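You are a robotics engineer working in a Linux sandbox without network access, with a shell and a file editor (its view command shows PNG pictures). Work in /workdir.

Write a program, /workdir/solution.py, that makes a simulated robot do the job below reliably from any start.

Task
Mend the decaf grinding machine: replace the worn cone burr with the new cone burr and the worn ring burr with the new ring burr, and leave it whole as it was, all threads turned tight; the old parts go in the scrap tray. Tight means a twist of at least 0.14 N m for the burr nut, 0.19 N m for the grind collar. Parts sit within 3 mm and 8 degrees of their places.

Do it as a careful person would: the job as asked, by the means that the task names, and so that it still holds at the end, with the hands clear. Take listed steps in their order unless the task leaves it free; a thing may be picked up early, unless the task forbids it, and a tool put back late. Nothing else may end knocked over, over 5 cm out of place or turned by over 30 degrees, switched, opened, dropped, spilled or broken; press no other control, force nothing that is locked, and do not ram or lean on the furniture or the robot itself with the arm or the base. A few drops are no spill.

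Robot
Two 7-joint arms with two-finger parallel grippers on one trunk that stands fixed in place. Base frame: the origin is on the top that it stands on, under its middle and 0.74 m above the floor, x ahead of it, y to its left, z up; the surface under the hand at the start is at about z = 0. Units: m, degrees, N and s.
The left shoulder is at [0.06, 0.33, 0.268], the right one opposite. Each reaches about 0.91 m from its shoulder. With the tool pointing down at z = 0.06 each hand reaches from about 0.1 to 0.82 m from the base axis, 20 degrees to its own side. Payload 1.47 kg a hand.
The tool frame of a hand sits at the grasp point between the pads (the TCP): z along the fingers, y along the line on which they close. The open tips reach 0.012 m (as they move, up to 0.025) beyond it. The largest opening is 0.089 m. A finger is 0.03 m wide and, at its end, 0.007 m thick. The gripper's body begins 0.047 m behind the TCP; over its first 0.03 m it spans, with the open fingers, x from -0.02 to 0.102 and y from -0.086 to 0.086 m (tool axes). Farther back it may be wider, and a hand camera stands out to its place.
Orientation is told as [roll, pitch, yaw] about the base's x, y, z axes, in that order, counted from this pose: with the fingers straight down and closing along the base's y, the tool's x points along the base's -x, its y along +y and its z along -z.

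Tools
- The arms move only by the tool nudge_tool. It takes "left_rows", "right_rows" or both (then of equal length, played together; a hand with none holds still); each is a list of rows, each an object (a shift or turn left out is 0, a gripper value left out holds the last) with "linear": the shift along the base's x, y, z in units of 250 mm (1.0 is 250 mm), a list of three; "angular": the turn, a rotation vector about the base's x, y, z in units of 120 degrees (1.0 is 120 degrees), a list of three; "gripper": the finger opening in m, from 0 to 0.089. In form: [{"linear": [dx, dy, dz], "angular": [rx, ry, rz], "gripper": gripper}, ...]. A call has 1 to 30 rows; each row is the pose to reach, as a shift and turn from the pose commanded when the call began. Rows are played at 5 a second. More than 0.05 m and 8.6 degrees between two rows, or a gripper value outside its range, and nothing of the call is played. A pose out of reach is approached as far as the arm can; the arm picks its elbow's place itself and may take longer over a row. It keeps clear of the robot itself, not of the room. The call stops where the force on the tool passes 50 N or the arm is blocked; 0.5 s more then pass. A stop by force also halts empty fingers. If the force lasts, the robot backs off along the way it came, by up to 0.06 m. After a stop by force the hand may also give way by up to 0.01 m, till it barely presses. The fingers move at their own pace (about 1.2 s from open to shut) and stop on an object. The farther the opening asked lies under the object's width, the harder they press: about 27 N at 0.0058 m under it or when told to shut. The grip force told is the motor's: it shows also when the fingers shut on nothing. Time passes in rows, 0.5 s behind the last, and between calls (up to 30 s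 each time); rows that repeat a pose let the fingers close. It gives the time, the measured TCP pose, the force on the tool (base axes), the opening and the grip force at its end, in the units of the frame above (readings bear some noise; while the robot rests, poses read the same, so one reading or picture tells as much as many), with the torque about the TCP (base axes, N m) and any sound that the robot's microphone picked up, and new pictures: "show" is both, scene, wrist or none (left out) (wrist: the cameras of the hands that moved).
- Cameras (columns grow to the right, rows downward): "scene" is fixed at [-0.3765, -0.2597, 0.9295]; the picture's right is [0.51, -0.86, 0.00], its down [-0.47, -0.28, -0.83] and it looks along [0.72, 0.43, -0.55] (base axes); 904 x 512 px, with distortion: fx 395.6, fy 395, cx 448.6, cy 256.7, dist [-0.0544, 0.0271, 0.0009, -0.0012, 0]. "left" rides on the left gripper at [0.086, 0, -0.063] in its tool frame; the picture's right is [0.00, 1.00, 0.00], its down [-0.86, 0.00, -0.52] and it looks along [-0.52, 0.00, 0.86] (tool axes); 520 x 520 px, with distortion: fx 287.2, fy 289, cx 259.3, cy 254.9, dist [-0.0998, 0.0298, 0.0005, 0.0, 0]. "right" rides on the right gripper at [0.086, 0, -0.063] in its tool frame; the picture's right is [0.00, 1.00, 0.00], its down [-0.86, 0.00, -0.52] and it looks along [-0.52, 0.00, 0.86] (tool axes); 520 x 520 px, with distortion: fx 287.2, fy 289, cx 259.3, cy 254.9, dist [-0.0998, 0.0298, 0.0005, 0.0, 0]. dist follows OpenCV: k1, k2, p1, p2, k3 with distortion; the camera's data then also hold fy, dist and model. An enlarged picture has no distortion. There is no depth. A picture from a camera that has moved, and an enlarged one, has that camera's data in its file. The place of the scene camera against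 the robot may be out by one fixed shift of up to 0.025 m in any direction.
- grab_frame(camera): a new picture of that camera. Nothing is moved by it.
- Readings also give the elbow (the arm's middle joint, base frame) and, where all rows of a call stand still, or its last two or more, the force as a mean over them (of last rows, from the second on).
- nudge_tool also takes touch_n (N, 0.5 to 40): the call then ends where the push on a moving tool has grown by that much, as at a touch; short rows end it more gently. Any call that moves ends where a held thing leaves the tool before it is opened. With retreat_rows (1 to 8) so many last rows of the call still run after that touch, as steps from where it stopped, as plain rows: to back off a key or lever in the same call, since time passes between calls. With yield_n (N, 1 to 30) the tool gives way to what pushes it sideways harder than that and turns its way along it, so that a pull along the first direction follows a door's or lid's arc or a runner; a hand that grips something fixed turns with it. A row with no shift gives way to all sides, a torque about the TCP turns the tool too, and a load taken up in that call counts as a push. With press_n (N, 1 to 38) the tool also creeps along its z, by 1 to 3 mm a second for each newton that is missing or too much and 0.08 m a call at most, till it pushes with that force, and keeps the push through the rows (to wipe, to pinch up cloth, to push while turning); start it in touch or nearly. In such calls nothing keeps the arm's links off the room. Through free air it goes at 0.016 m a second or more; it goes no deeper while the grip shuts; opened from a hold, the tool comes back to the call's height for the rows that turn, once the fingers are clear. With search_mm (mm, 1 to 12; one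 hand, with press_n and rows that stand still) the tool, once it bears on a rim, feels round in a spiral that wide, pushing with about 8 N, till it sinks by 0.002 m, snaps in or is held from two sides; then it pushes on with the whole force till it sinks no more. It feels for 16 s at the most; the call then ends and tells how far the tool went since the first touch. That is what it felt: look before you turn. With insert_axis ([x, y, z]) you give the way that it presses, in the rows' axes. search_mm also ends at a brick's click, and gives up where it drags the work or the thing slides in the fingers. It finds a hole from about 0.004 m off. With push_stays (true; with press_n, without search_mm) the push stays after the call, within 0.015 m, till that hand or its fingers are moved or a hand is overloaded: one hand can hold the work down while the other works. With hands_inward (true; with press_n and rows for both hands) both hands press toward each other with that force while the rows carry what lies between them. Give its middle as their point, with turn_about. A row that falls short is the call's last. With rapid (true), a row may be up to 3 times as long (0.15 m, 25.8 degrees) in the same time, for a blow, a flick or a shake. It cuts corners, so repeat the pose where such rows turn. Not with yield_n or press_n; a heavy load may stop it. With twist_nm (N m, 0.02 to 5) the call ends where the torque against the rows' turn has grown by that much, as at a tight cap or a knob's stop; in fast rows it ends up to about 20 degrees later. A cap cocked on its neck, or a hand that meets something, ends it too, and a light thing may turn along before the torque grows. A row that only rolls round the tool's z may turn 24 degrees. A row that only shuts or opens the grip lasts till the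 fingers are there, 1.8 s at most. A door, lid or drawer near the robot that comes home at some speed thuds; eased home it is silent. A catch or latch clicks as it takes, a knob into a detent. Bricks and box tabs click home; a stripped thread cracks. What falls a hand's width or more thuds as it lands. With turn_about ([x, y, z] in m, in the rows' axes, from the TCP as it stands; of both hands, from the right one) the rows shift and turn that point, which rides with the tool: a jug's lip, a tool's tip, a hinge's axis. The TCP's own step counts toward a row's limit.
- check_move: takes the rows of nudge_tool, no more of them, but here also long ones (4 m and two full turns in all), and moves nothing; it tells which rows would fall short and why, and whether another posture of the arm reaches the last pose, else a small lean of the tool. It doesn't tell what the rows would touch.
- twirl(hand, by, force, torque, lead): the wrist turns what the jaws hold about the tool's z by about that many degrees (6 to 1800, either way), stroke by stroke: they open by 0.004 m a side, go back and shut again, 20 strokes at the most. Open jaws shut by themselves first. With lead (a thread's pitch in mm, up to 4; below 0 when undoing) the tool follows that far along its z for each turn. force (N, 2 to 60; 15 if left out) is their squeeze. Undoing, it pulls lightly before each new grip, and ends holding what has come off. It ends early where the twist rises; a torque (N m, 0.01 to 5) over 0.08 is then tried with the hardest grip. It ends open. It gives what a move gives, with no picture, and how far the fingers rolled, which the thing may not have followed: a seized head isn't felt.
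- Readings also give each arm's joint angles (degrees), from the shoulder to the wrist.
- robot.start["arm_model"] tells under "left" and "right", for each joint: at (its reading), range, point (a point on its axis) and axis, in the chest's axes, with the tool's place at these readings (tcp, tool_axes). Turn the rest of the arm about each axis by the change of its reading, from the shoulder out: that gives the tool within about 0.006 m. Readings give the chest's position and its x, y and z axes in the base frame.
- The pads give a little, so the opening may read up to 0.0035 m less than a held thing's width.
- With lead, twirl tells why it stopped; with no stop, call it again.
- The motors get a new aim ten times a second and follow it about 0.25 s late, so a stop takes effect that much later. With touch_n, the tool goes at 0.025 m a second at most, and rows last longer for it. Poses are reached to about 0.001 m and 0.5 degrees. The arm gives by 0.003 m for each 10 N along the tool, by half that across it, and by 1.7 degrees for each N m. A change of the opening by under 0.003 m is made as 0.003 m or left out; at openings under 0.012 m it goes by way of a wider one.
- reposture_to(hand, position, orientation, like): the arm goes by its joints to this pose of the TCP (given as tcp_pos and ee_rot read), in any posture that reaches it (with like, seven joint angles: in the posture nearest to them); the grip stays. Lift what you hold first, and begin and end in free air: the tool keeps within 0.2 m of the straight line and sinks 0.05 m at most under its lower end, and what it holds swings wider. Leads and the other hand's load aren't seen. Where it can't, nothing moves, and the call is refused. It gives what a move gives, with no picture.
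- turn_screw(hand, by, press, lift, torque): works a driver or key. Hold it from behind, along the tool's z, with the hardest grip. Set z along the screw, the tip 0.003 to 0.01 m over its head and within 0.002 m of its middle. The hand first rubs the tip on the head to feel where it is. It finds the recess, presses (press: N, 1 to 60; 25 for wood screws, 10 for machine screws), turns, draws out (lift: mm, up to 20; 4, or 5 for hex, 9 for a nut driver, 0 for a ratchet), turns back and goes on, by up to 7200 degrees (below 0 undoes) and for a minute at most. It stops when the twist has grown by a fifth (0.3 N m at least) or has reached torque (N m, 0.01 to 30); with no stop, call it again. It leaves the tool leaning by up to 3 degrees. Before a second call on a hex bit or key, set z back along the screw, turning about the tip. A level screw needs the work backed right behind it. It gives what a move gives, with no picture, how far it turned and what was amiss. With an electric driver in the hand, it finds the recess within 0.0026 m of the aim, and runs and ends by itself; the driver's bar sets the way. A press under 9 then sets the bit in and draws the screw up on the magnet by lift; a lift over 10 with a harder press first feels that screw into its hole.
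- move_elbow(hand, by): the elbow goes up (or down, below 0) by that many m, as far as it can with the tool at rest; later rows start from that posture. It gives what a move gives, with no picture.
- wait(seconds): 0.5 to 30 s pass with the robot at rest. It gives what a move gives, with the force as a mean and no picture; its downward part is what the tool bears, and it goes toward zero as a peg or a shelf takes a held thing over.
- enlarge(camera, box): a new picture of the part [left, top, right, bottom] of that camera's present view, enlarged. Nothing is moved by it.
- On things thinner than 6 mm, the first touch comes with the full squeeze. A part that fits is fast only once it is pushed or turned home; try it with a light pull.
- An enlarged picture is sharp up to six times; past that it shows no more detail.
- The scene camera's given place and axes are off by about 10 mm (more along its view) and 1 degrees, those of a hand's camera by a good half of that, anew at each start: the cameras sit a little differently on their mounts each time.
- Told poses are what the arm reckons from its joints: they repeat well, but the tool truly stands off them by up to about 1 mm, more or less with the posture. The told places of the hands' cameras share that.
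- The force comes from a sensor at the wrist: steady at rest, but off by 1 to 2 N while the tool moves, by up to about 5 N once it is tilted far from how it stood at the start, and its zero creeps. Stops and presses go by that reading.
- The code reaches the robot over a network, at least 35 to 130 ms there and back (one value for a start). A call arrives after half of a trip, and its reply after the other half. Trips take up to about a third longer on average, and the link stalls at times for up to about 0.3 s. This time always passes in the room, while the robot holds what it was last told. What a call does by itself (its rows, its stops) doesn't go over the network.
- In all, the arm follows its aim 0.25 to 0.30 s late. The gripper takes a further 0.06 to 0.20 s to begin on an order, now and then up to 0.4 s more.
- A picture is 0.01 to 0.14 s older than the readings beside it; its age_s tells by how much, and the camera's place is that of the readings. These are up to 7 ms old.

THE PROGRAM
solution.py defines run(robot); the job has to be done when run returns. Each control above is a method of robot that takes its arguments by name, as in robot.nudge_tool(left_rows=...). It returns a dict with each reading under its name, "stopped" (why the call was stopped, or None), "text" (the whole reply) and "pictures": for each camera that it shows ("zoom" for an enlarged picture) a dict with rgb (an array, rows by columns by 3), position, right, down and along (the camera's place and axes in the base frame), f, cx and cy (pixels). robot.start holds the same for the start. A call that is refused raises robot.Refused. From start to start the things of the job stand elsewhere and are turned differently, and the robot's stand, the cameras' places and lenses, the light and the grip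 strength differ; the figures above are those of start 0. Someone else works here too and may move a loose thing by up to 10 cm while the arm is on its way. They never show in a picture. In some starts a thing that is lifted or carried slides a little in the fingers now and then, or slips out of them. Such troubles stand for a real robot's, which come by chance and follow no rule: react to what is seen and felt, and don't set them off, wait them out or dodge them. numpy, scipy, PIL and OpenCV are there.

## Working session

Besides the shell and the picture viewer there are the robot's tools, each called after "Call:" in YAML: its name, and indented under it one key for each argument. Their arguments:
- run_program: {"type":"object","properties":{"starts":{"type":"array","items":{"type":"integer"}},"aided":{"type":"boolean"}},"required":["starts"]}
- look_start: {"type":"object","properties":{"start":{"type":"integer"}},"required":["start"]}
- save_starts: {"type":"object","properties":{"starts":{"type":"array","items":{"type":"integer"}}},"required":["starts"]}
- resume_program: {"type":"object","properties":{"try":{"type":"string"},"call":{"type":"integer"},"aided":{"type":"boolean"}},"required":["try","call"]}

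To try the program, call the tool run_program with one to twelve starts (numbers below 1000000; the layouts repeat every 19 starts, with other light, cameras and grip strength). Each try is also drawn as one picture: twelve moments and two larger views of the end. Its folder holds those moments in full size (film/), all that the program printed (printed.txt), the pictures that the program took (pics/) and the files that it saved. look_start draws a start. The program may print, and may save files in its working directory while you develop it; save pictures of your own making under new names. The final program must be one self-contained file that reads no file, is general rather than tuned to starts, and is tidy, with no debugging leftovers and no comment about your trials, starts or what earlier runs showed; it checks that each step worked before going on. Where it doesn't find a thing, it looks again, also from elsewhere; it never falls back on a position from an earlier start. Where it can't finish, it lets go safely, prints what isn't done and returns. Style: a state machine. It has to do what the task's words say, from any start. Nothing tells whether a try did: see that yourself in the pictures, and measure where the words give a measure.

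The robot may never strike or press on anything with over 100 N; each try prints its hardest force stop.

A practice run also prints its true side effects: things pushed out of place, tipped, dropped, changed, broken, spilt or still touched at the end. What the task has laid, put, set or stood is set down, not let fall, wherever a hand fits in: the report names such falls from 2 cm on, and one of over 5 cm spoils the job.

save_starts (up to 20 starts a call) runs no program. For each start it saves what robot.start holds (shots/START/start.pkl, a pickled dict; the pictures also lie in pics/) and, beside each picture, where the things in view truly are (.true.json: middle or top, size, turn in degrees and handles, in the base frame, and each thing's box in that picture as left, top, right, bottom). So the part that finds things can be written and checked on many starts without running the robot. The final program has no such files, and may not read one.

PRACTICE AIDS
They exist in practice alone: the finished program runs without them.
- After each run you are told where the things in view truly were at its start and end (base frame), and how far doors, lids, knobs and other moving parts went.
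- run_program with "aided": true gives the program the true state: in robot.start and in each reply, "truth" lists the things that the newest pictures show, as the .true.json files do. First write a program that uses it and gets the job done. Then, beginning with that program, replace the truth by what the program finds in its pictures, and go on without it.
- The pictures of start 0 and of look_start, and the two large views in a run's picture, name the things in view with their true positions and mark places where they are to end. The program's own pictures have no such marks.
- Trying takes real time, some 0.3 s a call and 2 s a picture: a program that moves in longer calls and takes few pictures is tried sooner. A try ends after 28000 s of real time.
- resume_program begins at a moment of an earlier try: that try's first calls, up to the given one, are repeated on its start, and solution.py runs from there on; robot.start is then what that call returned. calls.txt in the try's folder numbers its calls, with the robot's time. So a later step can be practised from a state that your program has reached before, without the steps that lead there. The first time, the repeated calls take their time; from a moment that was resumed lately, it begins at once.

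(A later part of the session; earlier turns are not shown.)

```bash
cd /workdir; cat src/c_arm.py src/d_job.py
```

```text
# ------------------------------------------------------------------------------ arms

class Arm:
    """One arm with its hand and camera. It keeps count of the pose that was last commanded."""

    def __init__(self, robot, side):
        self.robot, self.side = robot, side
        self.mount, self.white, self.lens = np.zeros(6), None, None
        self.holding = False
        self.reading = robot.start
        self.sync()

    def read(self, name):
        return np.array(self.reading[f'{self.side}_{name}'], float)

    @property
    def position(self):
        return self.read('tcp_pos')

    @property
    def gap(self):
        return float(self.read('finger_gap'))

    @property
    def force(self):
        return self.read('ft_force')

    @property
    def yaw(self):
        return self.angles[2]

    def middle_yaw(self, xy):
        """The yaw at which the last joint stands in the middle of its range, the camera facing outward."""
        offset = np.asarray(xy)[..., :2] - SHOULDER[self.side]
        return np.degrees(np.arctan2(offset[..., 1], offset[..., 0])) + 180 * SIDE[self.side]

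    def reach_margin(self, xy, z):
        """How far a place lies inside the space in which the hand works well, fingers down."""
        own, other = (np.linalg.norm(xy - SHOULDER[self.side] * [1, k], axis=-1) for k in (1, -1))
        return np.minimum(np.minimum(own, other) - 0.2, np.sqrt(0.7 ** 2 - z ** 2) - own)

    def sync(self):
        """Takes the measured pose as the commanded one, with the yaw counted on through full turns."""
        self.aim, self.angles = self.position, self.read('ee_rot')
        guess = self.middle_yaw(self.aim) + SIDE[self.side] * self.read('joint angles')[6]
        self.angles[2] += 360 * round((guess - self.angles[2]) / 360)

    def call(self, name, **arguments):
        self.reading = getattr(self.robot, name)(**arguments)
        if self.holding and (self.gap < 0.008 or 'left the tool' in (self.reading['stopped'] or '')):
            self.holding = False
            self.sync()
            raise Dropped
        return self.reading['stopped']

    def play(self, poses, grip=None, **options):
        """Goes through poses (x, y, z, roll, pitch, yaw). Gives why it stopped short, or None."""
        while len(poses):
            count = min(30, int(np.sum(np.abs(poses[:, 5] - self.yaw) < 175)))
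            batch, poses = poses[:count], poses[count:]
            turns = (Rotation.from_euler('xyz', batch[:, 3:], degrees=True)
                     * Rotation.from_euler('xyz', self.angles, degrees=True).inv()).as_rotvec(degrees=True)
            rows = [{'linear': list((pose[:3] - self.aim) / 0.25), 'angular': list(turn / 120),
                     **({} if grip is None else {'gripper': grip})} for pose, turn in zip(batch, turns)]
            stopped = self.call('nudge_tool', **{f'{self.side}_rows': rows}, **options)
            self.aim, self.angles = batch[-1, :3].copy(), batch[-1, 3:].copy()
            if not stopped and 'out of reach' in self.reading['text']:
                stopped = 'out of reach'
            if stopped or 'press_n' in options:
                self.sync()
            if stopped:
                return stopped
        return None

    def move(self, position=None, yaw=None, grip=None, step=0.04, turn=8.0, rest=0, pitch=0.0, **options):
        """Goes along a straight line, gently when it holds something, and rests there for some rows."""
        begin = np.r_[self.aim, self.angles]
        end = np.r_[self.aim if position is None else position, 0.0, pitch, self.yaw if yaw is None else yaw]
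        step = min(step, 0.025) if self.holding else step
        count = int(max(1, np.ceil(np.linalg.norm((end - begin)[:3]) / step),
                        np.ceil(np.linalg.norm((end - begin)[3:]) / turn)))
        shares = np.r_[0.3, np.ones(count), 0.3] if self.holding and count > 1 else np.ones(count)
        shares = np.r_[np.cumsum(shares) / shares.sum(), np.ones(rest)]
        return self.play(begin + np.outer(shares, end - begin), grip, **options)

    def go(self, position=None, yaw=None, **options):
        """A move through free air, which nothing may stop."""
        stopped = self.move(position, yaw, **options)
        if stopped:
            raise Failure(f'the {self.side} hand was stopped on its way: {stopped}')

    def travel(self, xy, z, yaw, over, grip=None):
        """Rises to the height `over`, crosses to a place and comes to the height z there."""
        if self.aim[2] < over - 0.003:
            self.go(at(self.aim, over))
        self.go(at(xy, max(z, over)), yaw, grip=grip)
        if z < over:
            self.go(at(xy, z))

    def feel(self, z, push=3.0, step=0.001):
        """Goes straight up or down toward z until it meets something. Tells whether it did."""
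        stopped = self.move(at(self.aim, z), step=step, touch_n=push)
        if stopped and 'as much as was asked' not in stopped:
            raise Failure(f'the {self.side} hand was stopped: {stopped}')
        return bool(stopped)

    def set_fingers(self, opening):
        self.play(np.array([np.r_[self.aim, self.angles]] * 2), opening)

    def release(self, opening):
        self.holding = False
        self.set_fingers(opening)

    def twirl(self, **arguments):
        stopped = self.call('twirl', hand=self.side, **arguments)
        self.sync()
        return stopped or ''

    def look(self):
        """A wide picture. The first one also shows how this camera renders the table's green."""
        picture = self.robot.grab_frame(camera=self.side)['pictures'][self.side]
        if self.white is None:
            self.lens = {key: picture[key] for key in ('f', 'cx', 'cy', 'dist')}
            view = View(picture, self.mount)
            red, blue = view.tint(TableMap.POINTS, 0.0)
            green = view.covers(TableMap.POINTS, 0.0) & (red + blue < -0.12) & (np.abs(red - blue) < 0.25)
            self.white = np.median(red[green]), np.median(blue[green])
        return View(picture, self.mount, self.white)

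    def zoom(self, centre, radius):
        """An enlarged picture of a level disc."""
        axes = Rotation.from_euler('xyz', self.read('ee_rot'), degrees=True).as_matrix() * [-1, 1, -1]
        camera = dict(position=self.position + axes @ [CAMERA_OUT, 0, -CAMERA_UP], right=axes[:, 1],
                      down=axes @ [-0.856, 0, -0.517], along=axes @ [-0.517, 0, 0.856], **self.lens)
        pixels = View(camera, self.mount).pixels(centre[:2] + radius * circle(16), centre[2])
        half = np.clip(np.ptp(pixels, axis=0).max() / 2, 44, 259)
        middle = np.clip((pixels.min(0) + pixels.max(0)) / 2, half, 520 - half)
        box = [int(edge) for edge in np.r_[middle - half, middle + half]]
        return View(self.robot.enlarge(camera=self.side, box=box)['pictures']['zoom'], self.mount, self.white)

    def under_camera(self, xy, yaw, inward=0.012):
        """The TCP's place from which the camera looks straight down just beside xy."""
        correction = self.mount[:3] @ [[0, 1], [-0.856, 0], [-0.517, 0]]
        return xy - ([CAMERA_OUT - inward, 0] + correction) @ hand_axes(yaw)


# ------------------------------------------------------------------------------ the job

class Job:
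    """The state machine. Each state is a method that gives the next state, or None at the end."""

    def __init__(self, robot):
        self.robot = robot
        self.arms = {side: Arm(robot, side) for side in SIDE}
        self.parts = make_parts()
        self.map = TableMap()
        self.steps = list(STEPS)
        self.axis = None                    # of the machine's shaft
        self.arm = self.part = self.goal = None
        self.trouble = None

    def run(self):
        state = self.survey
        while state:
            try:
                state = state()
            except Dropped:
                state = self.recover
            except (Failure, self.robot.Refused) as error:
                state = None if self.trouble else self.give_up
                self.trouble = self.trouble or str(error)

    # -------------------------------------------------------------------------- places

    @property
    def clear_z(self):
        """The height at which the hand may cross the table."""
        return 0.31 if self.parts['hopper'].place == 'machine' else TRAVEL_Z

    def stand_by(self, arm):
        arm.travel([0.26, 0.52 * SIDE[arm.side]], 0.42, 180 * SIDE[arm.side], self.clear_z)

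    def other_parts(self):
        return [part for part in self.parts.values()
                if part is not self.part and part.place in ('loose', 'scrap')]

    def choose_yaw(self, xy, z):
        """A yaw at which the hand has room at that place, and can also look down on it."""
        arm = self.arm
        _, low = self.map.fields(self.other_parts())
        middle = arm.middle_yaw(xy)

        def score(yaw):
            room = 1.0 if z > 0.15 else self.map.room(low, self.map.BODY, xy, yaw)
            return (min(room, 0.02) + 0.3 * min(arm.reach_margin(arm.under_camera(xy, yaw), TRAVEL_Z), 0.02)
                    - 1e-5 * abs(yaw - arm.yaw))
        return max(middle + np.arange(-135, 136, 15), key=score)

    def choose_parking(self):
        """A bare place on the table, and a yaw, that leave room for the fingers and the hand."""
        arm, table = self.arm, self.map
        floor, low = table.fields(self.other_parts())
        places = table.POINTS[::2, ::2].reshape(-1, 2)
        places = places[(table.lookup(floor, places) > self.part.radius + 0.015)
                        & (arm.reach_margin(places, TRAVEL_Z) > 0.01)]
        best = (-1.0, None, None)
        for yaw in SIDE[arm.side] * np.arange(0, 450, 15.0):
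            room = np.minimum.reduce([table.room(low, table.BODY, places, yaw),
                                      table.room(floor, table.FINGERS, places, yaw),
                                      table.lookup(floor, places) - self.part.radius - 0.015,
                                      arm.reach_margin(arm.under_camera(places, yaw), TRAVEL_Z) + 0.02])
            score = np.minimum(room, 0.025) + 0.01 * room
            score[np.abs(yaw - arm.middle_yaw(places)) > 135] = -1.0
            if len(places) and score.max() > best[0]:
                best = (score.max(), places[score.argmax()], yaw)
        if best[0] < 0:
            raise Failure(f'no room on the table for the {self.part.name}')
        return best[1:]

    # -------------------------------------------------------------------------- looking

    def look_down(self, xy, z, yaw, radius):
        """An enlarged picture of a place from straight above it, as near as there is room for."""
        arm = self.arm
        place, height = arm.under_camera(xy, yaw), max(self.clear_z, z + 0.1)
        if z < 0.1 and not arm.holding and arm.reach_margin(place, 0.0) > 0.03:
            _, low = self.map.fields(self.other_parts())
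            if self.map.room(low, self.map.BODY, place, yaw) > 0.005:
                height = z + 0.11
        arm.travel(place, height, yaw, self.clear_z)
        return arm.zoom(at(xy, z), radius)

    def calibrate(self, arm):
        """Finds how the hand's camera sits on its mount, from views of the lid all round."""
        hopper = self.parts['hopper']
        radius, z = hopper.rims[0][0], hopper.seat + hopper.rims[0][1]
        sightings = []
        for turn, high, aside in ((-110, 1, 0), (-110, 0, 0), (-40, 0, 0.02), (-20, 1, -0.035),
                                  (20, 1, 0.035), (40, 0, -0.02), (110, 0, 0), (110, 1, 0)):
            yaw = arm.middle_yaw(self.axis) + turn
            place = arm.under_camera(self.axis, yaw, 0.02) + aside * hand_axes(yaw)[1]
            ceiling = np.sqrt(0.7 ** 2 - distance(place, SHOULDER[arm.side]) ** 2)
            arm.move(at(place, np.clip(ceiling, 0.32, 0.46 if high else 0.32)), yaw, rest=1)
            view = arm.zoom(at(self.axis, z), 0.046)
            rim = find_rim(view, radius * np.arange(0.9, 1.12, 0.02), z, self.axis, 0.022)
            if rim and rim.quality > 0.55:
                sightings.append((view.picture, rim))
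                arm.mount, self.axis, misses = solve_mount(sightings, z, radius)
        return len(sightings) >= 6 and max(misses) < 0.0008

    def sight_machine(self, yaw):
        view = self.look_down(self.axis, 0.231 if self.parts['hopper'].place == 'machine' else 0.165, yaw, 0.04)

    def sight_part(self, yaw):
        part = self.part
        radius, z = part.rims[0][0], part.foot + part.rims[0][1]
        view = self.look_down(part.xy, z, yaw, part.radius + 0.012)
        rim = find_rim(view, [radius], z, part.xy, 0.008)
        if rim and rim.quality > 0.6:
            part.xy = rim.xy
        return rim

    def sight_held(self):
        part = self.part
        self.arm.zoom(self.arm.position + [0, 0, part.height - part.hold - 0.005], part.radius + 0.018)

    # -------------------------------------------------------------------------- states

    def survey(self):
        """Finds the grinder and the trays, calibrates both cameras and maps the bare table."""
        pictures = {}
        for arm in self.arms.values():
            self.stand_by(arm)
            pictures[arm] = [arm.look().picture]
        hopper = self.parts['hopper']
        for arm in self.arms.values():
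            side = SIDE[arm.side]
            for k, place in enumerate(([0.28, 0.17 * side], [0.26, -0.02 * side], [0.2, 0.3 * side])):
                if k and self.axis is not None:
                    break
                arm.go(at(place, 0.48), 180 * side)
                view = arm.look()
                pictures[arm].append(view.picture)
                if self.axis is None:
                    self.axis = find_lid(view, hopper.seat + hopper.rims[0][1])
            if self.axis is None or not self.calibrate(arm):
                raise Failure('the grinder was not found')
            pictures[arm].append(arm.look().picture)
            self.stand_by(arm)
        for arm, taken in pictures.items():
            for picture in taken:
                view = View(picture, arm.mount, arm.white)
                self.map.add(view)
                for name, is_colour, z in (('scrap', is_red, 0.024), ('spares', is_blue, 0.014)):
                    tray = find_tray(view, is_colour, z)
                    if tray and name not in self.map.trays:
                        self.map.trays[name] = tray
        for name in ('new ring burr', 'new cone burr'):
            self.parts[name].xy = np.array(TRUTH[name]['centre'][:2])
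        return self.next_step

    def next_step(self):
        if not self.steps:
            return self.finish
        name, side, self.goal = self.steps[0]
        if self.arm and self.arm.side != side:
            self.stand_by(self.arm)
        self.part, self.arm = self.parts[name], self.arms[side]
        return self.grasp

    def step_done(self):
        self.steps.pop(0)
        return self.next_step

    def grasp(self):
        """Looks at the part from above, comes down round it and shuts the fingers."""
        arm, part = self.arm, self.part
        fitted = part.place == 'machine'
        z = part.hold + (part.seat if fitted else part.foot)
        yaw = self.choose_yaw(self.axis if fitted else part.xy, z)
        self.sight_machine(yaw) if fitted else self.sight_part(yaw)
        xy = self.axis if fitted else part.xy
        arm.go(at(xy, arm.aim[2]), grip=part.opening)
        arm.go(at(xy, z - part.hold + part.height + tip_reach(part.opening) + 0.008), rest=1)
        if arm.feel(z, push=4, step=0.004):
            raise Failure('met something')
        arm.set_fingers(0.0)
        if abs(arm.gap - part.width) > 0.004:
            raise Failure('wrong width')
        self.sight_held()
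        return self.unscrew if fitted and part.pitch else self.lift

    def unscrew(self):
        arm, part = self.arm, self.part
        for _ in range(8):
            stopped = arm.twirl(by=-720, force=30, lead=-part.pitch)
            if 'come off' in stopped:
                return self.lift
            if stopped:
                raise Failure(stopped)
        raise Failure('does not come off')

    def lift(self):
        arm, part = self.arm, self.part
        arm.holding = True
        if arm.feel(arm.aim[2] + 0.006, push=5):
            raise Failure('stuck')
        if arm.feel(arm.aim[2] + 0.03, push=5, step=0.004):
            raise Failure('stuck')
        part.place = 'hand'
        arm.go(at(arm.aim, TRAVEL_Z))
        self.sight_held()
        return self.insert if self.goal == 'machine' else self.set_down

    def set_down(self):
        arm, part = self.arm, self.part
        if self.goal == 'scrap':
            tray = self.map.trays['scrap']
            xy, foot = tray.xy + tray.along * (0.025 if part.radius > 0.02 else -0.038), TRAY_FLOOR
            yaw = self.choose_yaw(xy, 0.04)
        else:
            (xy, yaw), foot = self.choose_parking(), 0.0
        arm.travel(xy, foot + part.hold + 0.03, yaw, TRAVEL_Z)
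        self.sight_held()
        touched = arm.feel(foot + part.hold + 0.004, step=0.003) or arm.feel(foot + part.hold - 0.008, push=2)
        arm.release(part.width + 0.014)
        part.place, part.xy, part.foot = self.goal, arm.position[:2], foot
        arm.go(at(arm.aim, TRAVEL_Z))
        return self.step_done

    def insert(self):
        arm, part = self.arm, self.part
        yaw = arm.middle_yaw(self.axis) + 120 if part.pitch else self.choose_yaw(self.axis, 0.2)
        self.sight_machine(yaw)
        self.sight_held()
        arm.go(at(self.axis, arm.aim[2]))
        target = part.start or part.seat
        for offset in [(0, 0)] + list(0.0012 * circle(6)):
            arm.go(at(self.axis + offset, part.entry + part.hold + 0.004), rest=2)
            arm.feel(target + part.hold - 0.004)
            if arm.position[2] - part.hold < target + 0.0015:
                break
            arm.go(at(arm.aim, part.entry + part.hold + 0.004))
        else:
            raise Failure('does not go in')
        if part.pitch:
            return self.screw
        arm.release(part.opening)
        part.place = 'machine'
        return self.confirm

    def screw(self):
        arm, part = self.arm, self.part
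        arm.move(yaw=arm.yaw - 240, turn=12, press_n=4)
        arm.holding = False
        part.place = 'machine'
        for _ in range(6):
            stopped = arm.twirl(by=720, force=30, lead=part.pitch, torque=part.tight + 0.07)
            if stopped:
                break
        arm.go(at(self.axis, part.seat + part.hold), arm.middle_yaw(self.axis))
        arm.set_fingers(0.0)
        arm.move(yaw=arm.yaw - 15, turn=0.5, twist_nm=part.tight + 0.04)
        arm.call('wait', seconds=0.5)
        arm.release(part.opening)
        return self.confirm

    def confirm(self):
        arm, part = self.arm, self.part
        z = part.seat + part.height + tip_reach(part.probe)
        arm.go(at(self.axis, z + 0.008))
        arm.set_fingers(part.probe)
        arm.feel(z - 0.004, push=3)
        arm.go(at(arm.aim, self.clear_z), grip=part.opening)
        return self.step_done

    def recover(self):
        raise Failure(f'the {self.part.name} was dropped')

    def finish(self):
        for arm in self.arms.values():
            self.stand_by(arm)
        print('done')

    def give_up(self):
        print('not done:', self.trouble)
        self.arm and self.arm.look()


def run(robot):
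    Job(robot).run()
```

```bash
cd /workdir; cat dev/mk.py dev/probe.py dev/off.py dev/pick.py dev/mont.py dev/x1.py
```

```text
import sys,glob,base64,os
os.chdir('/workdir')
src=''.join(open(f).read() for f in sorted(glob.glob('src/*.py')))
if sys.argv[1:]!=['final']:
    src+=open('dev/probe.py').read()
    for a in sys.argv[1:]:
        if a.endswith('.z'):
            _,n,st=os.path.basename(a)[:-2].split('_',2)
            src+=f"\nRESUME=({int(n)},{st!r},{base64.b64encode(open(a,'rb').read()).decode()!r})\n"
        else: src+='\n'+open(a).read()
open('solution.py','w').write(src); compile(src,'s','exec'); print('lines',src.count('\n'))


# ---- development wrapper
import builtins, pickle, traceback, time
TRUTH = {}
def log(*a):
    with open('log.txt', 'a') as f: builtins.print(*a, file=f)
def mm(v): return ','.join('%.1f' % (1000 * x) for x in np.ravel(v))
class Spy:
    def __init__(s, robot):
        s._r = robot; s.start = robot.start; s.Refused = robot.Refused; s.n = 0; s.t = 0; s.note(robot.start)
    def note(s, r):
        for t in (r.get('truth') or []): TRUTH[t['name']] = t
    def __getattr__(s, name):
        def f(**kw):
            s.n += 1
            r = getattr(s._r, name)(**kw); s.note(r)
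            h = kw.get('hand') or kw.get('camera') or ('left' if 'left_rows' in kw else 'right' if 'right_rows' in kw else (JOB.arm.side if JOB.arm else 'left'))
            if 'time_s' not in r:
                log(f'  #{s.n} {name} {h[0]}'); return r
            s.t = r['time_s']
            std = ('time_s', 'left_', 'right_', 'chest', 'stops so far', 'head pan', 'stopped:')
            extra = [l[:130] for l in r['text'].split('\n') if not l.startswith(std) and 'joints allow' not in l and l != r['stopped']]
            opts = {k: v for k, v in kw.items() if not k.endswith('_rows') and k != 'hand'}
            g = lambda k: ','.join(str(x) for x in r[f'{h}_{k}'])
            st = (r['stopped'] or '').replace('the force on the tool changed by as much as was asked', 'TOUCH').split('; the commanded')[0][:90]
            log(f"  #{s.n} {s.t:.0f}s {'mv' if name == 'nudge_tool' else name} {h[0]} {opts or ''} p={mm(r[h + '_tcp_pos'])} r={g('ee_rot')} F={g('ft_force')} Tz={r[h + '_wrist_torque'][2]} g={r[h + '_finger_gap'] * 1000:.1f}", st, *extra)
            return r
        return f
def watch(owner, name, show):
    get, put = (owner.__getitem__, owner.__setitem__) if isinstance(owner, dict) else (lambda k: getattr(owner, k), lambda k, v: setattr(owner, k, v))
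    try: old = get(name)
    except (KeyError, AttributeError): return
    def new(*a, **k):
        out = old(*a, **k)
        try: log('   *', name, show(out, *a))
        except Exception as e: log('   *', name, 'ERR', e)
        return out
    new.__name__ = name; put(name, new)
def true_of(name):
    t = TRUTH.get(name)
    return f"[true {mm(t['centre'])} tilt {t.get('tilt')}]" if t else ''
def show_rim(r): return 'None' if r is None else f'{mm(r.xy)} r={r.radius * 1000:.2f} q={r.quality:.2f}'
G = globals()
watch(Job, 'calibrate', lambda o, j, arm: f"{o} {arm.side} t={mm(arm.mount[:3])} w={np.round(np.degrees(arm.mount[3:]), 2)} axis={mm(j.axis)} {true_of('hopper lid')} miss={mm(LAST.get('miss', []))}")
LAST = {}
_sm = solve_mount
def solve_mount(*a):
    o = _sm(*a); LAST['miss'] = o[2]; return o
watch(G, 'find_rim', lambda o, *a: show_rim(o))
watch(Job, 'choose_parking', lambda o, j: f'{mm(o[0])} yaw {o[1]}')
watch(Job, 'sight_machine', lambda o, j, *a: f"{o} axis={mm(j.axis)} {true_of(j.part.name if j.part else '')}")
watch(Job, 'sight_part', lambda o, j, *a: f"{mm(j.part.xy)} {true_of(j.part.name.replace('hopper', 'dose hopper'))}")
def show_held(o, j, *a):
    t = TRUTH.get(j.part.name.replace('hopper', 'dose hopper')); s = ''
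    if t:
        d = np.array(t['centre']) - j.arm.position; s = f"true x,y={mm(hand_axes(j.arm.yaw) @ d[:2])} hold={(j.arm.position[2] - t['foot_top_z'][0]) * 1000:.1f} tilt={t.get('tilt')}"
    return f"{j.part.name} {o} {s}"
watch(Job, 'sight_held', show_held)
def wrap_state(name):
    old = getattr(Job, name, None)
    if not old: return
    def new(j):
        log(f"== {name} {j.part.name if j.part else ''} (after call {j.robot.n}, {j.robot.t:.0f}s)")
        if name in SNAP:
            keep = j.robot; j.robot = None
            for a in j.arms.values(): a.robot = None; a.reading = {k: v for k, v in a.reading.items() if k != 'pictures'}
            plain = lambda o: o.__dict__
            try:
                import io, zlib
                class P(pickle.Pickler):
                    def persistent_id(s, o): return o.__name__ if isinstance(o, type) and G.get(o.__name__) is o and o.__module__ == Job.__module__ else None
                b = io.BytesIO(); P(b, 2).dump(j); open(f'snap_{keep.n:03d}_{name}.z', 'wb').write(zlib.compress(b.getvalue()))
            except Exception as e: log('snap failed', e)
            j.robot = keep
            for a in j.arms.values(): a.robot = keep
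        try: return old(j)
        except Exception as e:
            log('!!', type(e).__name__, e)
            if not isinstance(e, (Failure, Dropped)): log(traceback.format_exc())
            raise
    new.__name__ = name; setattr(Job, name, new)
SNAP = ('grasp', 'insert', 'recover', 'screw', 'search', 'set_down', 'unscrew')
for _n in ('survey', 'grasp', 'unscrew', 'lift', 'set_down', 'insert', 'screw', 'confirm', 'recover', 'search', 'finish', 'give_up', 'tighten', 'stand_up', 'inspect'): wrap_state(_n)
RESUME = None
def run(robot):
    global JOB
    spy = Spy(robot)
    if RESUME:
        import base64, io, zlib
        class U(pickle.Unpickler):
            def persistent_load(s, k): return G[k]
        JOB = U(io.BytesIO(zlib.decompress(base64.b64decode(RESUME[2])))).load(); JOB.robot = spy; spy.n = RESUME[0]
        for a in JOB.arms.values(): a.robot = spy
        JOB.survey = G['EXPERIMENT'](JOB) if 'EXPERIMENT' in G else getattr(JOB, RESUME[1])
    else:
        JOB = Job(spy)
    JOB.run()
import sys,io,zlib,pickle,glob,numpy as np,cv2
sys.path[:0]=['/workdir/dev']
from v import load
from pick import zooms,sheet
G={'__name__':'sol'}
import types; M=types.ModuleType('sol'); sys.modules['sol']=M
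exec(''.join(open(f).read() for f in sorted(glob.glob('/workdir/src/*.py'))),M.__dict__)
globals().update({k:v for k,v in M.__dict__.items() if not k.startswith('__')})
def snap(f):
    class U(pickle.Unpickler):
        def persistent_load(s,k): return M.__dict__[k]
    return U(io.BytesIO(zlib.decompress(open(f,'rb').read()))).load()
def mm(v): return ','.join('%.1f' % (1000 * x) for x in np.ravel(v))
# pick.py run tag size cols : zooms that precede log lines with the tag
import sys,glob,cv2,numpy as np,re
def zooms(run):
    fs=sorted(glob.glob(run+'/pics/*zoom.png')); out=[]; k=-1; st=''
    for l in open(run+'/log.txt'):
        if l.startswith('=='): st=l[3:].split('(')[0].strip()
        if re.match(r'  #\d+ enlarge',l): k+=1
        m=re.match(r'   \* (sight_\w+)',l)
        if m and 0<=k<len(fs): out.append((m.group(1),st,fs[k],l.strip()))
    return out
def sheet(items,size,cols,name='tmp/a.png'):
    ims=[]
    for im,t in items:
        im=cv2.resize(cv2.imread(im) if isinstance(im,str) else im,(size,size),interpolation=cv2.INTER_AREA); cv2.putText(im,t,(3,12),0,0.42,(0,255,255),1); ims.append(im)
    while len(ims)%cols: ims.append(ims[0]*0)
    cv2.imwrite('/workdir/'+name,np.vstack([np.hstack(ims[i:i+cols]) for i in range(0,len(ims),cols)]))
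if __name__=='__main__':
    items=[]
    for run in sorted(glob.glob(f'/workdir/runs/{sys.argv[1]}*')):
        items+=[(f,f.split('/')[-1][:3]+' '+st) for tag,st,f,l in zooms(run) if re.search(sys.argv[2],tag+' '+st)]
    sheet(items,int(sys.argv[3]),int(sys.argv[4]))
import sys,cv2,glob,numpy as np
# mont.py run size cols pattern...
run=glob.glob(f'runs/{sys.argv[1]}*')[0]; size=int(sys.argv[2]); cols=int(sys.argv[3])
fs=[]
for p in sys.argv[4:]: fs+=sorted(glob.glob(f'{run}/pics/{p}*.png') or glob.glob(f'{run}/{p}*.png'))
ims=[]
for f in fs:
    im=cv2.imread(f); h,w=im.shape[:2]; k=size/max(h,w)
    im=cv2.resize(im,None,fx=k,fy=k,interpolation=cv2.INTER_AREA); c=np.zeros((size,size,3),np.uint8); c[:im.shape[0],:im.shape[1]]=im[:size,:size]
    cv2.putText(c,f.split('/')[-1][:-4],(3,14),0,0.5,(0,255,255),1); ims.append(c)
while len(ims)%cols: ims.append(ims[0]*0)
cv2.imwrite('tmp/a.png',np.vstack([np.hstack(ims[i:i+cols]) for i in range(0,len(ims),cols)]))
def EXPERIMENT(j):
    arm=j.arm; R=j.robot
    def tr(*names):
        R.grab_frame(camera='right'); log('    T',*[f"{n[:12]} {mm(TRUTH[n]['centre'])} y{TRUTH[n]['yaw']};" for n in ('decaf grinder',)+names])
    def curve(tag,step,n,limit):
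        out=[]
        for i in range(n):
            r=R._r.nudge_tool(right_rows=[{'angular':[0,0,step/120]}]*3); R.n+=1; arm.angles[2]+=step; arm.reading=r
            out.append('%.2f'%r['right_wrist_torque'][2]+(' HEARD '+r['text'].split('heard')[1][:20] if 'heard' in r['text'] else ''))
            if abs(r['right_wrist_torque'][2])>limit: break
        log('    curve',tag,' '.join(out),'yaw',arm.read('ee_rot')[2],arm.yaw)
    def stroke(angle,pitch,**kw):
        return arm.move(arm.aim+[0,0,pitch*angle/360000],arm.yaw+angle,turn=22,**kw)
    def go():
        tr('grind collar')
        curve('collar cw',-1,8,0.35); tr('grind collar')
        curve('collar ccw',1.5,22,0.9); tr('grind collar')
        curve('collar cw',-2,25,0.45); tr('grind collar')
        mid=arm.middle_yaw(j.axis); p=j.part
        for k in range(6):
            arm.set_fingers(0.073); arm.move(yaw=mid-150,turn=22); arm.set_fingers(0)
            try: stroke(300,2)
            except R.Refused as e: log('refused',str(e)[:200]); stroke(300,2,rapid=True)
            tr('grind collar')
            z=arm.aim[2]; f=arm.force[2]; arm.move(arm.aim+[0,0,0.0015],rest=1)
            if arm.force[2]>-3.2 and k>1: break
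            arm.move(at(arm.aim,z))
        j.lift(); j.set_down(); j.part=j.parts['burr nut']; j.grasp(); tr('burr nut')
        curve('nut cw',-1,8,0.3); tr('burr nut')
        curve('nut ccw',1.5,22,0.9); tr('burr nut')
        curve('nut cw',-2,30,0.4); tr('burr nut')
        curve('nut cw more',-4,20,1.0); tr('burr nut')
        arm.release(0.04)
    return go
```

View /workdir/start0/pics/000_scene.png

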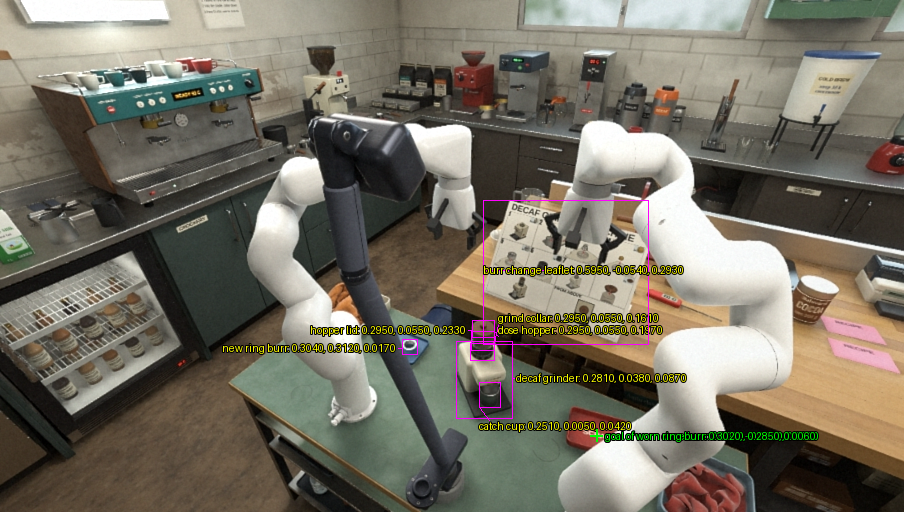

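```bash
cd /workdir; ls runs; ls runs/022_start3 | head -50; cat shots/3/pics/*scene.true.json | head -c 5000; ls shots/3 shots/3/pics
```

```text
002_start0
003_start0
004_start0
005_start0
006_start0
007_start0
008_start0
009_start0
010_start0
011_start0
012_start0
013_start0
014_start0
015_start0
016_start0
017_start0
018_start0
018_start1
018_start2
018_start3
018_start4
018_start5
018_start6
018_start7
019_start10
019_start11
019_start12
019_start13
019_start14
019_start7
020_start1
021_start13
021_start3
021_start7
022_start13
022_start3
022_start7
023_start3
calls.txt
film
film.png
log.txt
pics
printed.txt
snap_047_grasp.z
snap_058_set_down.z
snap_065_grasp.z
snap_072_unscrew.z
snap_079_set_down.z
snap_086_grasp.z
snap_097_set_down.z
snap_104_grasp.z
snap_111_unscrew.z
snap_118_set_down.z
snap_125_grasp.z
snap_136_set_down.z
snap_144_grasp.z
snap_155_insert.z
snap_168_grasp.z
snap_179_insert.z
snap_204_screw.z
snap_219_grasp.z
snap_231_insert.z
snap_252_grasp.z
snap_263_insert.z
snap_270_screw.z
snap_283_grasp.z
snap_294_insert.z
solution.py
{"time_s": 0.0, "things": [{"name": "decaf grinder", "centre": [0.212, 0.159, 0.087], "size": [0.112, 0.164, 0.174], "yaw": -96.0, "tilt": 0, "foot_top_z": [0.0, 0.174], "box": [397, 347, 463, 419]}, {"name": "new cone burr", "centre": [0.301, 0.408, 0.018], "size": [0.031, 0.031, 0.024], "yaw": -90.0, "tilt": 0, "foot_top_z": [0.006, 0.03], "box": [374, 351, 384, 362]}, {"name": "new ring burr", "centre": [0.301, 0.34, 0.017], "size": [0.048, 0.048, 0.022], "yaw": -90.0, "tilt": 0, "foot_top_z": [0.006, 0.028], "box": [389, 355, 404, 369]}, {"name": "dose hopper", "centre": [0.234, 0.157, 0.197], "size": [0.06, 0.06, 0.06], "yaw": -96.0, "tilt": 0, "foot_top_z": [0.167, 0.227], "box": [423, 327, 445, 347]}, {"name": "hopper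 lid", "centre": [0.234, 0.157, 0.233], "size": [0.06, 0.06, 0.026], "yaw": -96.0, "tilt": 0, "foot_top_z": [0.22, 0.246], "box": [423, 318, 444, 331]}, {"name": "catch cup", "centre": [0.168, 0.163, 0.042], "size": [0.055, 0.054, 0.056], "yaw": -96.0, "tilt": 0, "foot_top_z": [0.014, 0.07], "box": [409, 381, 424, 407]}, {"name": "grind collar", "centre": [0.234, 0.157, 0.161], "size": [0.063, 0.063, 0.036], "yaw": -96.0, "tilt": 0, "foot_top_z": [0.143, 0.179], "box": [424, 343, 446, 358]}, {"name": "burr scrap tray", "top": [0.304, -0.335, 0.006], "size": [0.144, 0.104], "yaw": -95.0}, {"name": "burr change leaflet", "centre": [0.564, -0.177, 0.293], "size": [0.42, 0.193, 0.265], "yaw": -95.0, "tilt": 0, "foot_top_z": [0.16, 0.425], "box": [514, 221, 683, 363]}, {"name": "orange t-shirt", "centre": [0.313, 0.604, 0.036], "corners": [[0.239, 0.517, 0.01], [0.337, 0.517, 0.006], [0.391, 0.66, 0.042], [0.249, 0.688, 0.013]], "top_z": 0.11, "own_corners": [[0.258, 0.522, 0.006], [0.249, 0.688, 0.013], [0.286, 0.655, 0.015], [0.309, 0.573, 0.005]], "lies_open": 0.19, "neck": [0.322, 0.664, 0.009], "box": [301, 308, 357, 356]}, {"name": "laundry basket", "centre": [0.306, 0.598, 0.023], "size": [0.22, 0.275, 0.045], "yaw": -90.0, "tilt": 0, "foot_top_z": [0.0, 0.045], "box": [280, 320, 379, 371]}, {"name": "spares tray", "centre": [0.301, 0.37, 0.008], "size": [0.15, 0.11, 0.016], "yaw": -90.0, "tilt": 0, "foot_top_z": [0.0, 0.016], "box": [362, 346, 411, 377]}]}shots/3:
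pics
start.pkl

shots/3/pics:
000_left.json
000_left.png
000_left.true.json
000_right.json
000_right.png
000_right.true.json
000_scene.json
000_scene.png
000_scene.true.json
```

```bash
cd /workdir; sed -n '50,400p' runs/022_start3/log.txt | cut -c1-170 | grep -v "enlarge" | awk 'NR<=110'
```

```text
   * find_rim 235.1,157.6 r=30.05 q=0.93
  #37 54s mv r  p=268.2,90.4,460.2 r=-0.1,0.2,-89.7 F=0.1,0.2,0.4 Tz=-0.01 g=88.8 
   * find_rim 234.8,158.1 r=30.07 q=0.94
  #39 56s mv r  p=236.9,86.6,319.8 r=0.1,-0.2,-69.9 F=0.1,0.1,0.3 Tz=-0.01 g=88.8 
   * find_rim 235.0,156.7 r=30.19 q=0.90
  #41 58s mv r  p=302.2,155.7,319.9 r=-0.1,0.0,0.2 F=0.1,0.1,0.1 Tz=-0.01 g=88.8 
   * find_rim 234.8,156.7 r=30.12 q=1.00
  #43 60s mv r  p=301.4,155.4,442.6 r=-0.1,0.0,0.2 F=0.2,-0.3,0.2 Tz=0.0 g=88.8 
   * find_rim 234.8,157.3 r=30.01 q=1.00
   * calibrate True right t=1.3,-0.6,-0.7 w=[-0.35  0.29 -0.07] axis=234.7,157.0 [true 234.0,157.0,233.0 tilt 0] miss=0.2,0.3,0.2,0.2,0.2,0.1,0.2,0.2
  #45 grab_frame r
  #46 66s mv r  p=261.3,-491.5,421.0 r=-0.1,0.2,-172.5 F=0.4,0.0,0.2 Tz=0.0 g=88.8 
  #47 67s mv r  p=259.5,-520.4,419.6 r=0.1,-0.1,179.9 F=0.0,0.4,0.2 Tz=0.0 g=88.8 
== grasp hopper (after call 47, 67s)
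  #48 71s mv r  p=166.5,126.0,331.0 r=0.3,-0.1,-154.8 F=0.6,-0.6,0.3 Tz=0.0 g=88.8 
   * sight_machine None axis=234.7,157.0 
  #50 72s mv r  p=235.4,156.3,331.1 r=0.2,-0.1,-154.8 F=0.7,-0.2,0.3 Tz=0.0 g=84.0 
  #51 74s mv r  p=234.3,156.5,267.6 r=0.2,-0.1,-154.8 F=0.1,-0.2,0.3 Tz=-0.02 g=84.0 
  #52 77s mv r {'touch_n': 4} p=234.9,156.8,206.0 r=0.3,-0.1,-154.8 F=0.3,-0.3,0.5 Tz=0.0 g=84.0 
  #53 80s mv r  p=234.9,156.8,206.1 r=0.2,-0.1,-154.8 F=0.0,-0.2,0.7 Tz=0.01 g=59.2 
   * sight_held hopper None true x,y=-0.7,-0.6 hold=39.1 tilt=0
== lift hopper (after call 54, 80s)
  #55 82s mv r {'touch_n': 5} p=234.9,156.1,211.9 r=0.2,-0.1,-154.8 F=0.1,-0.4,-0.5 Tz=-0.01 g=59.2 
  #56 85s mv r {'touch_n': 5} p=234.9,156.5,242.1 r=0.2,-0.1,-154.8 F=0.0,-0.4,-0.5 Tz=-0.01 g=59.2 
  #57 86s mv r  p=234.7,156.5,250.0 r=0.2,-0.1,-154.8 F=0.0,0.2,-0.5 Tz=-0.01 g=59.2 
   * sight_held hopper None true x,y=-0.4,-0.8 hold=39.0 tilt=0
== set_down hopper (after call 58, 86s)
   * choose_parking 192.0,-88.0 yaw -225.0
  #59 89s mv r  p=191.7,-88.5,249.6 r=-0.3,-0.1,135.1 F=0.0,-0.1,-0.3 Tz=0.0 g=59.2 
  #60 91s mv r  p=191.9,-88.6,69.0 r=0.0,0.0,135.1 F=0.4,-0.2,-0.3 Tz=0.0 g=59.2 
   * sight_held hopper None true x,y=-0.4,-0.5 hold=39.0 tilt=0
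  #62 94s mv r {'touch_n': 3.0} p=192.8,-88.9,43.0 r=0.1,0.0,135.1 F=0.1,-0.5,0.0 Tz=-0.01 g=59.2 
  #63 96s mv r {'touch_n': 2} p=192.3,-88.3,39.1 r=0.0,0.0,135.1 F=-0.1,0.4,0.5 Tz=0.01 g=59.2 stopped in row 7 (right hand): TOUCH
  #64 98s mv r  p=192.3,-88.4,39.1 r=0.0,0.0,135.1 F=0.1,0.3,0.3 Tz=0.01 g=73.6 
  #65 100s mv r  p=191.4,-89.0,250.4 r=-0.1,0.0,135.1 F=0.7,-0.1,0.4 Tz=0.0 g=73.6 
== grasp grind collar (after call 65, 100s)
  #66 102s mv r  p=166.3,126.6,265.4 r=-0.1,-0.2,-154.7 F=0.5,-0.4,0.1 Tz=-0.01 g=73.6 
   * sight_machine None axis=234.7,157.0 [true 234.0,157.0,161.0 tilt 0]
  #68 103s mv r  p=234.1,157.5,265.0 r=0.0,-0.3,-154.7 F=-0.5,-0.2,0.2 Tz=0.0 g=86.4 
  #69 104s mv r  p=234.6,156.5,199.6 r=-0.1,-0.2,-154.8 F=0.5,-0.2,0.5 Tz=0.0 g=86.4 
  #70 106s mv r {'touch_n': 4} p=234.1,156.7,172.0 r=-0.1,-0.2,-154.8 F=0.1,-0.1,0.3 Tz=0.0 g=86.4 
  #71 109s mv r  p=234.5,155.9,172.1 r=0.0,-0.2,-154.8 F=0.7,-2.4,0.9 Tz=0.02 g=62.4 
   * sight_held grind collar None true x,y=0.0,-1.2 hold=29.1 tilt=0
== unscrew grind collar (after call 72, 109s)
  #73 169s twirl r {'by': -720, 'force': 30, 'lead': -2.0} p=235.0,156.0,175.3 r=-0.4,-0.4,24.7 F=0.3,0.1,0.4 Tz=-0.02 g=77.5  fingers rolled: -720.0 strokes: 6
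  #74 232s twirl r {'by': -720, 'force': 30, 'lead': -2.0} p=234.6,155.6,178.1 r=0.4,-0.5,35.9 F=0.3,-0.4,0.8 Tz=0.0 g=77.5  fingers rolled: -550.0 strokes: 5
  #75 282s twirl r {'by': -720, 'force': 30, 'lead': -2.0} p=235.1,153.2,194.1 r=0.9,-0.6,37.0 F=0.8,-0.5,-0.9 Tz=-0.01 g=58.0 it has come off its thread and is still hel
== lift grind collar (after call 75, 282s)
  #76 285s mv r {'touch_n': 5} p=234.9,153.4,200.0 r=-0.1,0.1,36.9 F=0.3,-0.8,-1.1 Tz=-0.01 g=58.0 
  #77 287s mv r {'touch_n': 5} p=235.2,153.2,230.2 r=-0.1,0.1,36.9 F=0.2,-0.6,-1.0 Tz=-0.01 g=58.0 
  #78 288s mv r  p=235.0,152.9,250.5 r=-0.1,0.0,37.0 F=0.1,-0.3,-0.6 Tz=-0.01 g=58.0 
   * sight_held grind collar None true x,y=-0.7,0.9 hold=38.5 tilt=0
== set_down grind collar (after call 79, 288s)
   * choose_parking 296.0,-152.0 yaw -180.0
  #80 294s mv r  p=282.2,-85.2,249.7 r=0.0,-0.1,-132.0 F=0.0,-1.0,-0.6 Tz=-0.02 g=58.0 
  #81 296s mv r  p=295.7,-152.3,249.8 r=-0.1,0.2,179.8 F=0.1,-0.5,-0.7 Tz=-0.01 g=58.0 
  #82 298s mv r  p=295.5,-152.4,59.0 r=-0.1,0.2,179.9 F=0.3,-0.8,-0.5 Tz=0.01 g=58.0 
   * sight_held grind collar None true x,y=-0.5,-0.4 hold=39.0 tilt=0
  #84 301s mv r {'touch_n': 3.0} p=296.1,-152.2,39.1 r=-0.1,0.2,179.9 F=0.2,-0.7,-0.8 Tz=0.0 g=58.0 stopped in row 10 (right hand): TOUCH
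  #85 302s mv r  p=296.2,-152.2,39.1 r=-0.1,0.2,179.9 F=0.3,-0.8,0.8 Tz=0.0 g=76.4 
  #86 304s mv r  p=295.3,-151.8,249.4 r=0.1,-0.1,179.9 F=0.2,-0.2,1.0 Tz=-0.01 g=76.4 
== grasp worn ring burr (after call 86, 304s)
  #87 307s mv r  p=166.1,126.9,264.7 r=0.1,-0.2,-154.7 F=0.6,-0.8,1.0 Tz=-0.01 g=76.4 
   * sight_machine None axis=234.7,157.0 [true 235.0,156.0,151.0 tilt 0]
  #89 308s mv r  p=234.8,157.2,264.5 r=0.1,-0.3,-154.7 F=0.4,-0.4,0.8 Tz=-0.01 g=71.6 
  #90 309s mv r  p=234.3,157.0,187.7 r=0.1,-0.2,-154.7 F=0.3,-0.7,0.6 Tz=0.0 g=71.6 
  #91 311s mv r {'touch_n': 4} p=234.5,157.5,174.8 r=0.1,-0.2,-154.7 F=0.2,-0.7,0.9 Tz=-0.01 g=71.6 
  #92 313s mv r  p=235.9,156.3,174.5 r=0.5,-0.3,-154.8 F=1.0,-4.8,2.6 Tz=0.02 g=47.5 
   * sight_held worn ring burr None true x,y=-0.9,-0.1 hold=34.5 tilt=0
== lift worn ring burr (after call 93, 313s)
  #94 315s mv r {'touch_n': 5} p=235.2,156.2,179.0 r=0.7,-0.3,-154.8 F=1.8,-2.9,-1.2 Tz=0.01 g=47.5 
  #95 318s mv r {'touch_n': 5} p=234.0,157.5,210.4 r=0.3,-0.3,-154.7 F=0.3,-0.7,-0.6 Tz=0.0 g=47.5 
  #96 319s mv r  p=234.5,157.6,250.4 r=0.2,-0.1,-154.7 F=0.4,-0.7,-0.7 Tz=-0.01 g=47.5 
   * sight_held worn ring burr None true x,y=-1.2,-1.0 hold=34.4 tilt=0
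== set_down worn ring burr (after call 97, 319s)
  #98 324s mv r  p=306.1,-308.7,250.1 r=0.1,-0.1,-100.2 F=0.2,-0.2,-0.4 Tz=0.0 g=47.5 
  #99 327s mv r  p=305.7,-308.6,70.7 r=0.1,0.0,-100.2 F=0.3,-0.6,-0.4 Tz=0.0 g=47.5 
   * sight_held worn ring burr None true x,y=-0.3,0.4 hold=34.7 tilt=0
  #101 330s mv r {'touch_n': 3.0} p=305.7,-308.6,45.3 r=0.1,0.0,-100.1 F=0.5,-0.8,-0.3 Tz=0.01 g=47.5 
  #102 332s mv r {'touch_n': 2} p=306.1,-308.9,41.1 r=0.1,0.0,-100.2 F=0.8,-0.2,1.0 Tz=0.01 g=47.5 stopped in row 6 (right hand): TOUCH
  #103 333s mv r  p=306.1,-308.9,41.0 r=0.2,0.0,-100.2 F=0.4,-0.3,0.8 Tz=0.0 g=61.9 
  #104 335s mv r  p=305.2,-308.6,250.1 r=0.3,-0.1,-100.1 F=0.1,-0.1,1.0 Tz=-0.01 g=61.9 
== grasp burr nut (after call 104, 335s)
  #105 338s mv r  p=226.5,82.8,264.7 r=0.1,0.0,-94.7 F=0.2,-0.5,0.9 Tz=-0.01 g=61.9 
   * sight_machine None axis=234.7,157.0 [true 235.0,155.0,172.0 tilt 0]
  #107 339s mv r  p=235.3,157.8,264.8 r=0.2,-0.1,-94.7 F=0.3,-0.4,0.9 Tz=0.0 g=43.9 
  #108 340s mv r  p=235.2,156.9,210.4 r=0.2,0.0,-94.7 F=0.3,-0.5,1.1 Tz=0.0 g=43.9 
  #109 342s mv r {'touch_n': 4} p=234.6,156.8,191.1 r=0.2,0.0,-94.7 F=0.4,-0.7,1.1 Tz=0.01 g=43.9 
  #110 343s mv r  p=235.7,157.0,191.0 r=0.0,-0.1,-94.7 F=2.2,1.4,1.1 Tz=0.02 g=20.8 
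   * sight_held burr nut None true x,y=-2.1,-0.5 hold=27.0 tilt=0
== unscrew burr nut (after call 111, 343s)
  #112 407s twirl r {'by': -720, 'force': 30, 'lead': -1.25} p=235.6,154.5,193.3 r=0.1,0.0,-93.7 F=0.2,-0.6,1.2 Tz=0.0 g=31.9  fingers rolled: -720.0 strokes: 6
  #113 472s twirl r {'by': -720, 'force': 30, 'lead': -1.25} p=235.6,155.0,196.2 r=-0.2,-0.3,-93.8 F=0.4,-0.4,0.8 Tz=0.0 g=31.9  fingers rolled: -720.0 strokes: 6
  #114 533s twirl r {'by': -720, 'force': 30, 'lead': -1.25} p=235.8,154.9,203.4 r=-0.7,-0.4,-93.6 F=0.3,0.0,0.3 Tz=-0.01 g=20.4 it has come off its thread and is still h
== lift burr nut (after call 114, 533s)
  #115 535s mv r {'touch_n': 5} p=235.8,154.4,209.1 r=-0.3,-0.1,-93.6 F=0.9,-0.2,0.3 Tz=-0.01 g=20.4 
  #116 538s mv r {'touch_n': 5} p=235.9,154.5,238.9 r=-0.3,-0.1,-93.6 F=0.7,-0.3,0.4 Tz=-0.01 g=20.4 
  #117 538s mv r  p=235.6,154.4,249.5 r=0.1,0.1,-93.6 F=0.8,-0.5,0.4 Tz=-0.01 g=20.4 
   * sight_held burr nut None true x,y=0.6,-0.6 hold=26.5 tilt=1
== set_down burr nut (after call 118, 538s)
   * choose_parking 288.0,-24.0 yaw -180.0
  #119 542s mv r  p=288.5,-24.4,249.7 r=0.2,0.0,-179.9 F=0.5,-0.7,0.3 Tz=0.0 g=20.4 
  #120 544s mv r  p=288.5,-24.7,56.3 r=0.3,0.1,-179.9 F=0.6,-0.3,0.8 Tz=0.01 g=20.4 
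   * sight_held burr nut None true x,y=-0.5,-0.7 hold=27.3 tilt=1
  #122 547s mv r {'touch_n': 3.0} p=288.0,-24.6,30.4 r=0.3,0.1,-179.9 F=0.3,-0.5,0.4 Tz=0.0 g=20.4 
  #123 550s mv r {'touch_n': 2} p=287.8,-24.3,27.0 r=0.2,0.1,-179.9 F=0.2,-0.5,1.3 Tz=0.0 g=20.4 stopped in row 7 (right hand): TOUCH
  #124 551s mv r  p=287.8,-24.3,27.0 r=0.2,0.1,-179.9 F=0.2,-0.6,0.8 Tz=0.01 g=33.6 
  #125 553s mv r  p=287.5,-24.3,250.8 r=-0.3,-0.2,-179.8 F=0.2,-0.2,1.0 Tz=-0.01 g=33.6 
== grasp worn cone burr (after call 125, 553s)
  #126 554s mv r  p=166.3,126.4,265.2 r=-0.1,-0.2,-154.8 F=0.4,-0.7,0.8 Tz=0.0 g=33.6 
```

```bash
cd /workdir; python3 dev/pick.py 022_start3 'sight_held' 200 8
```

```text
(no output)
```

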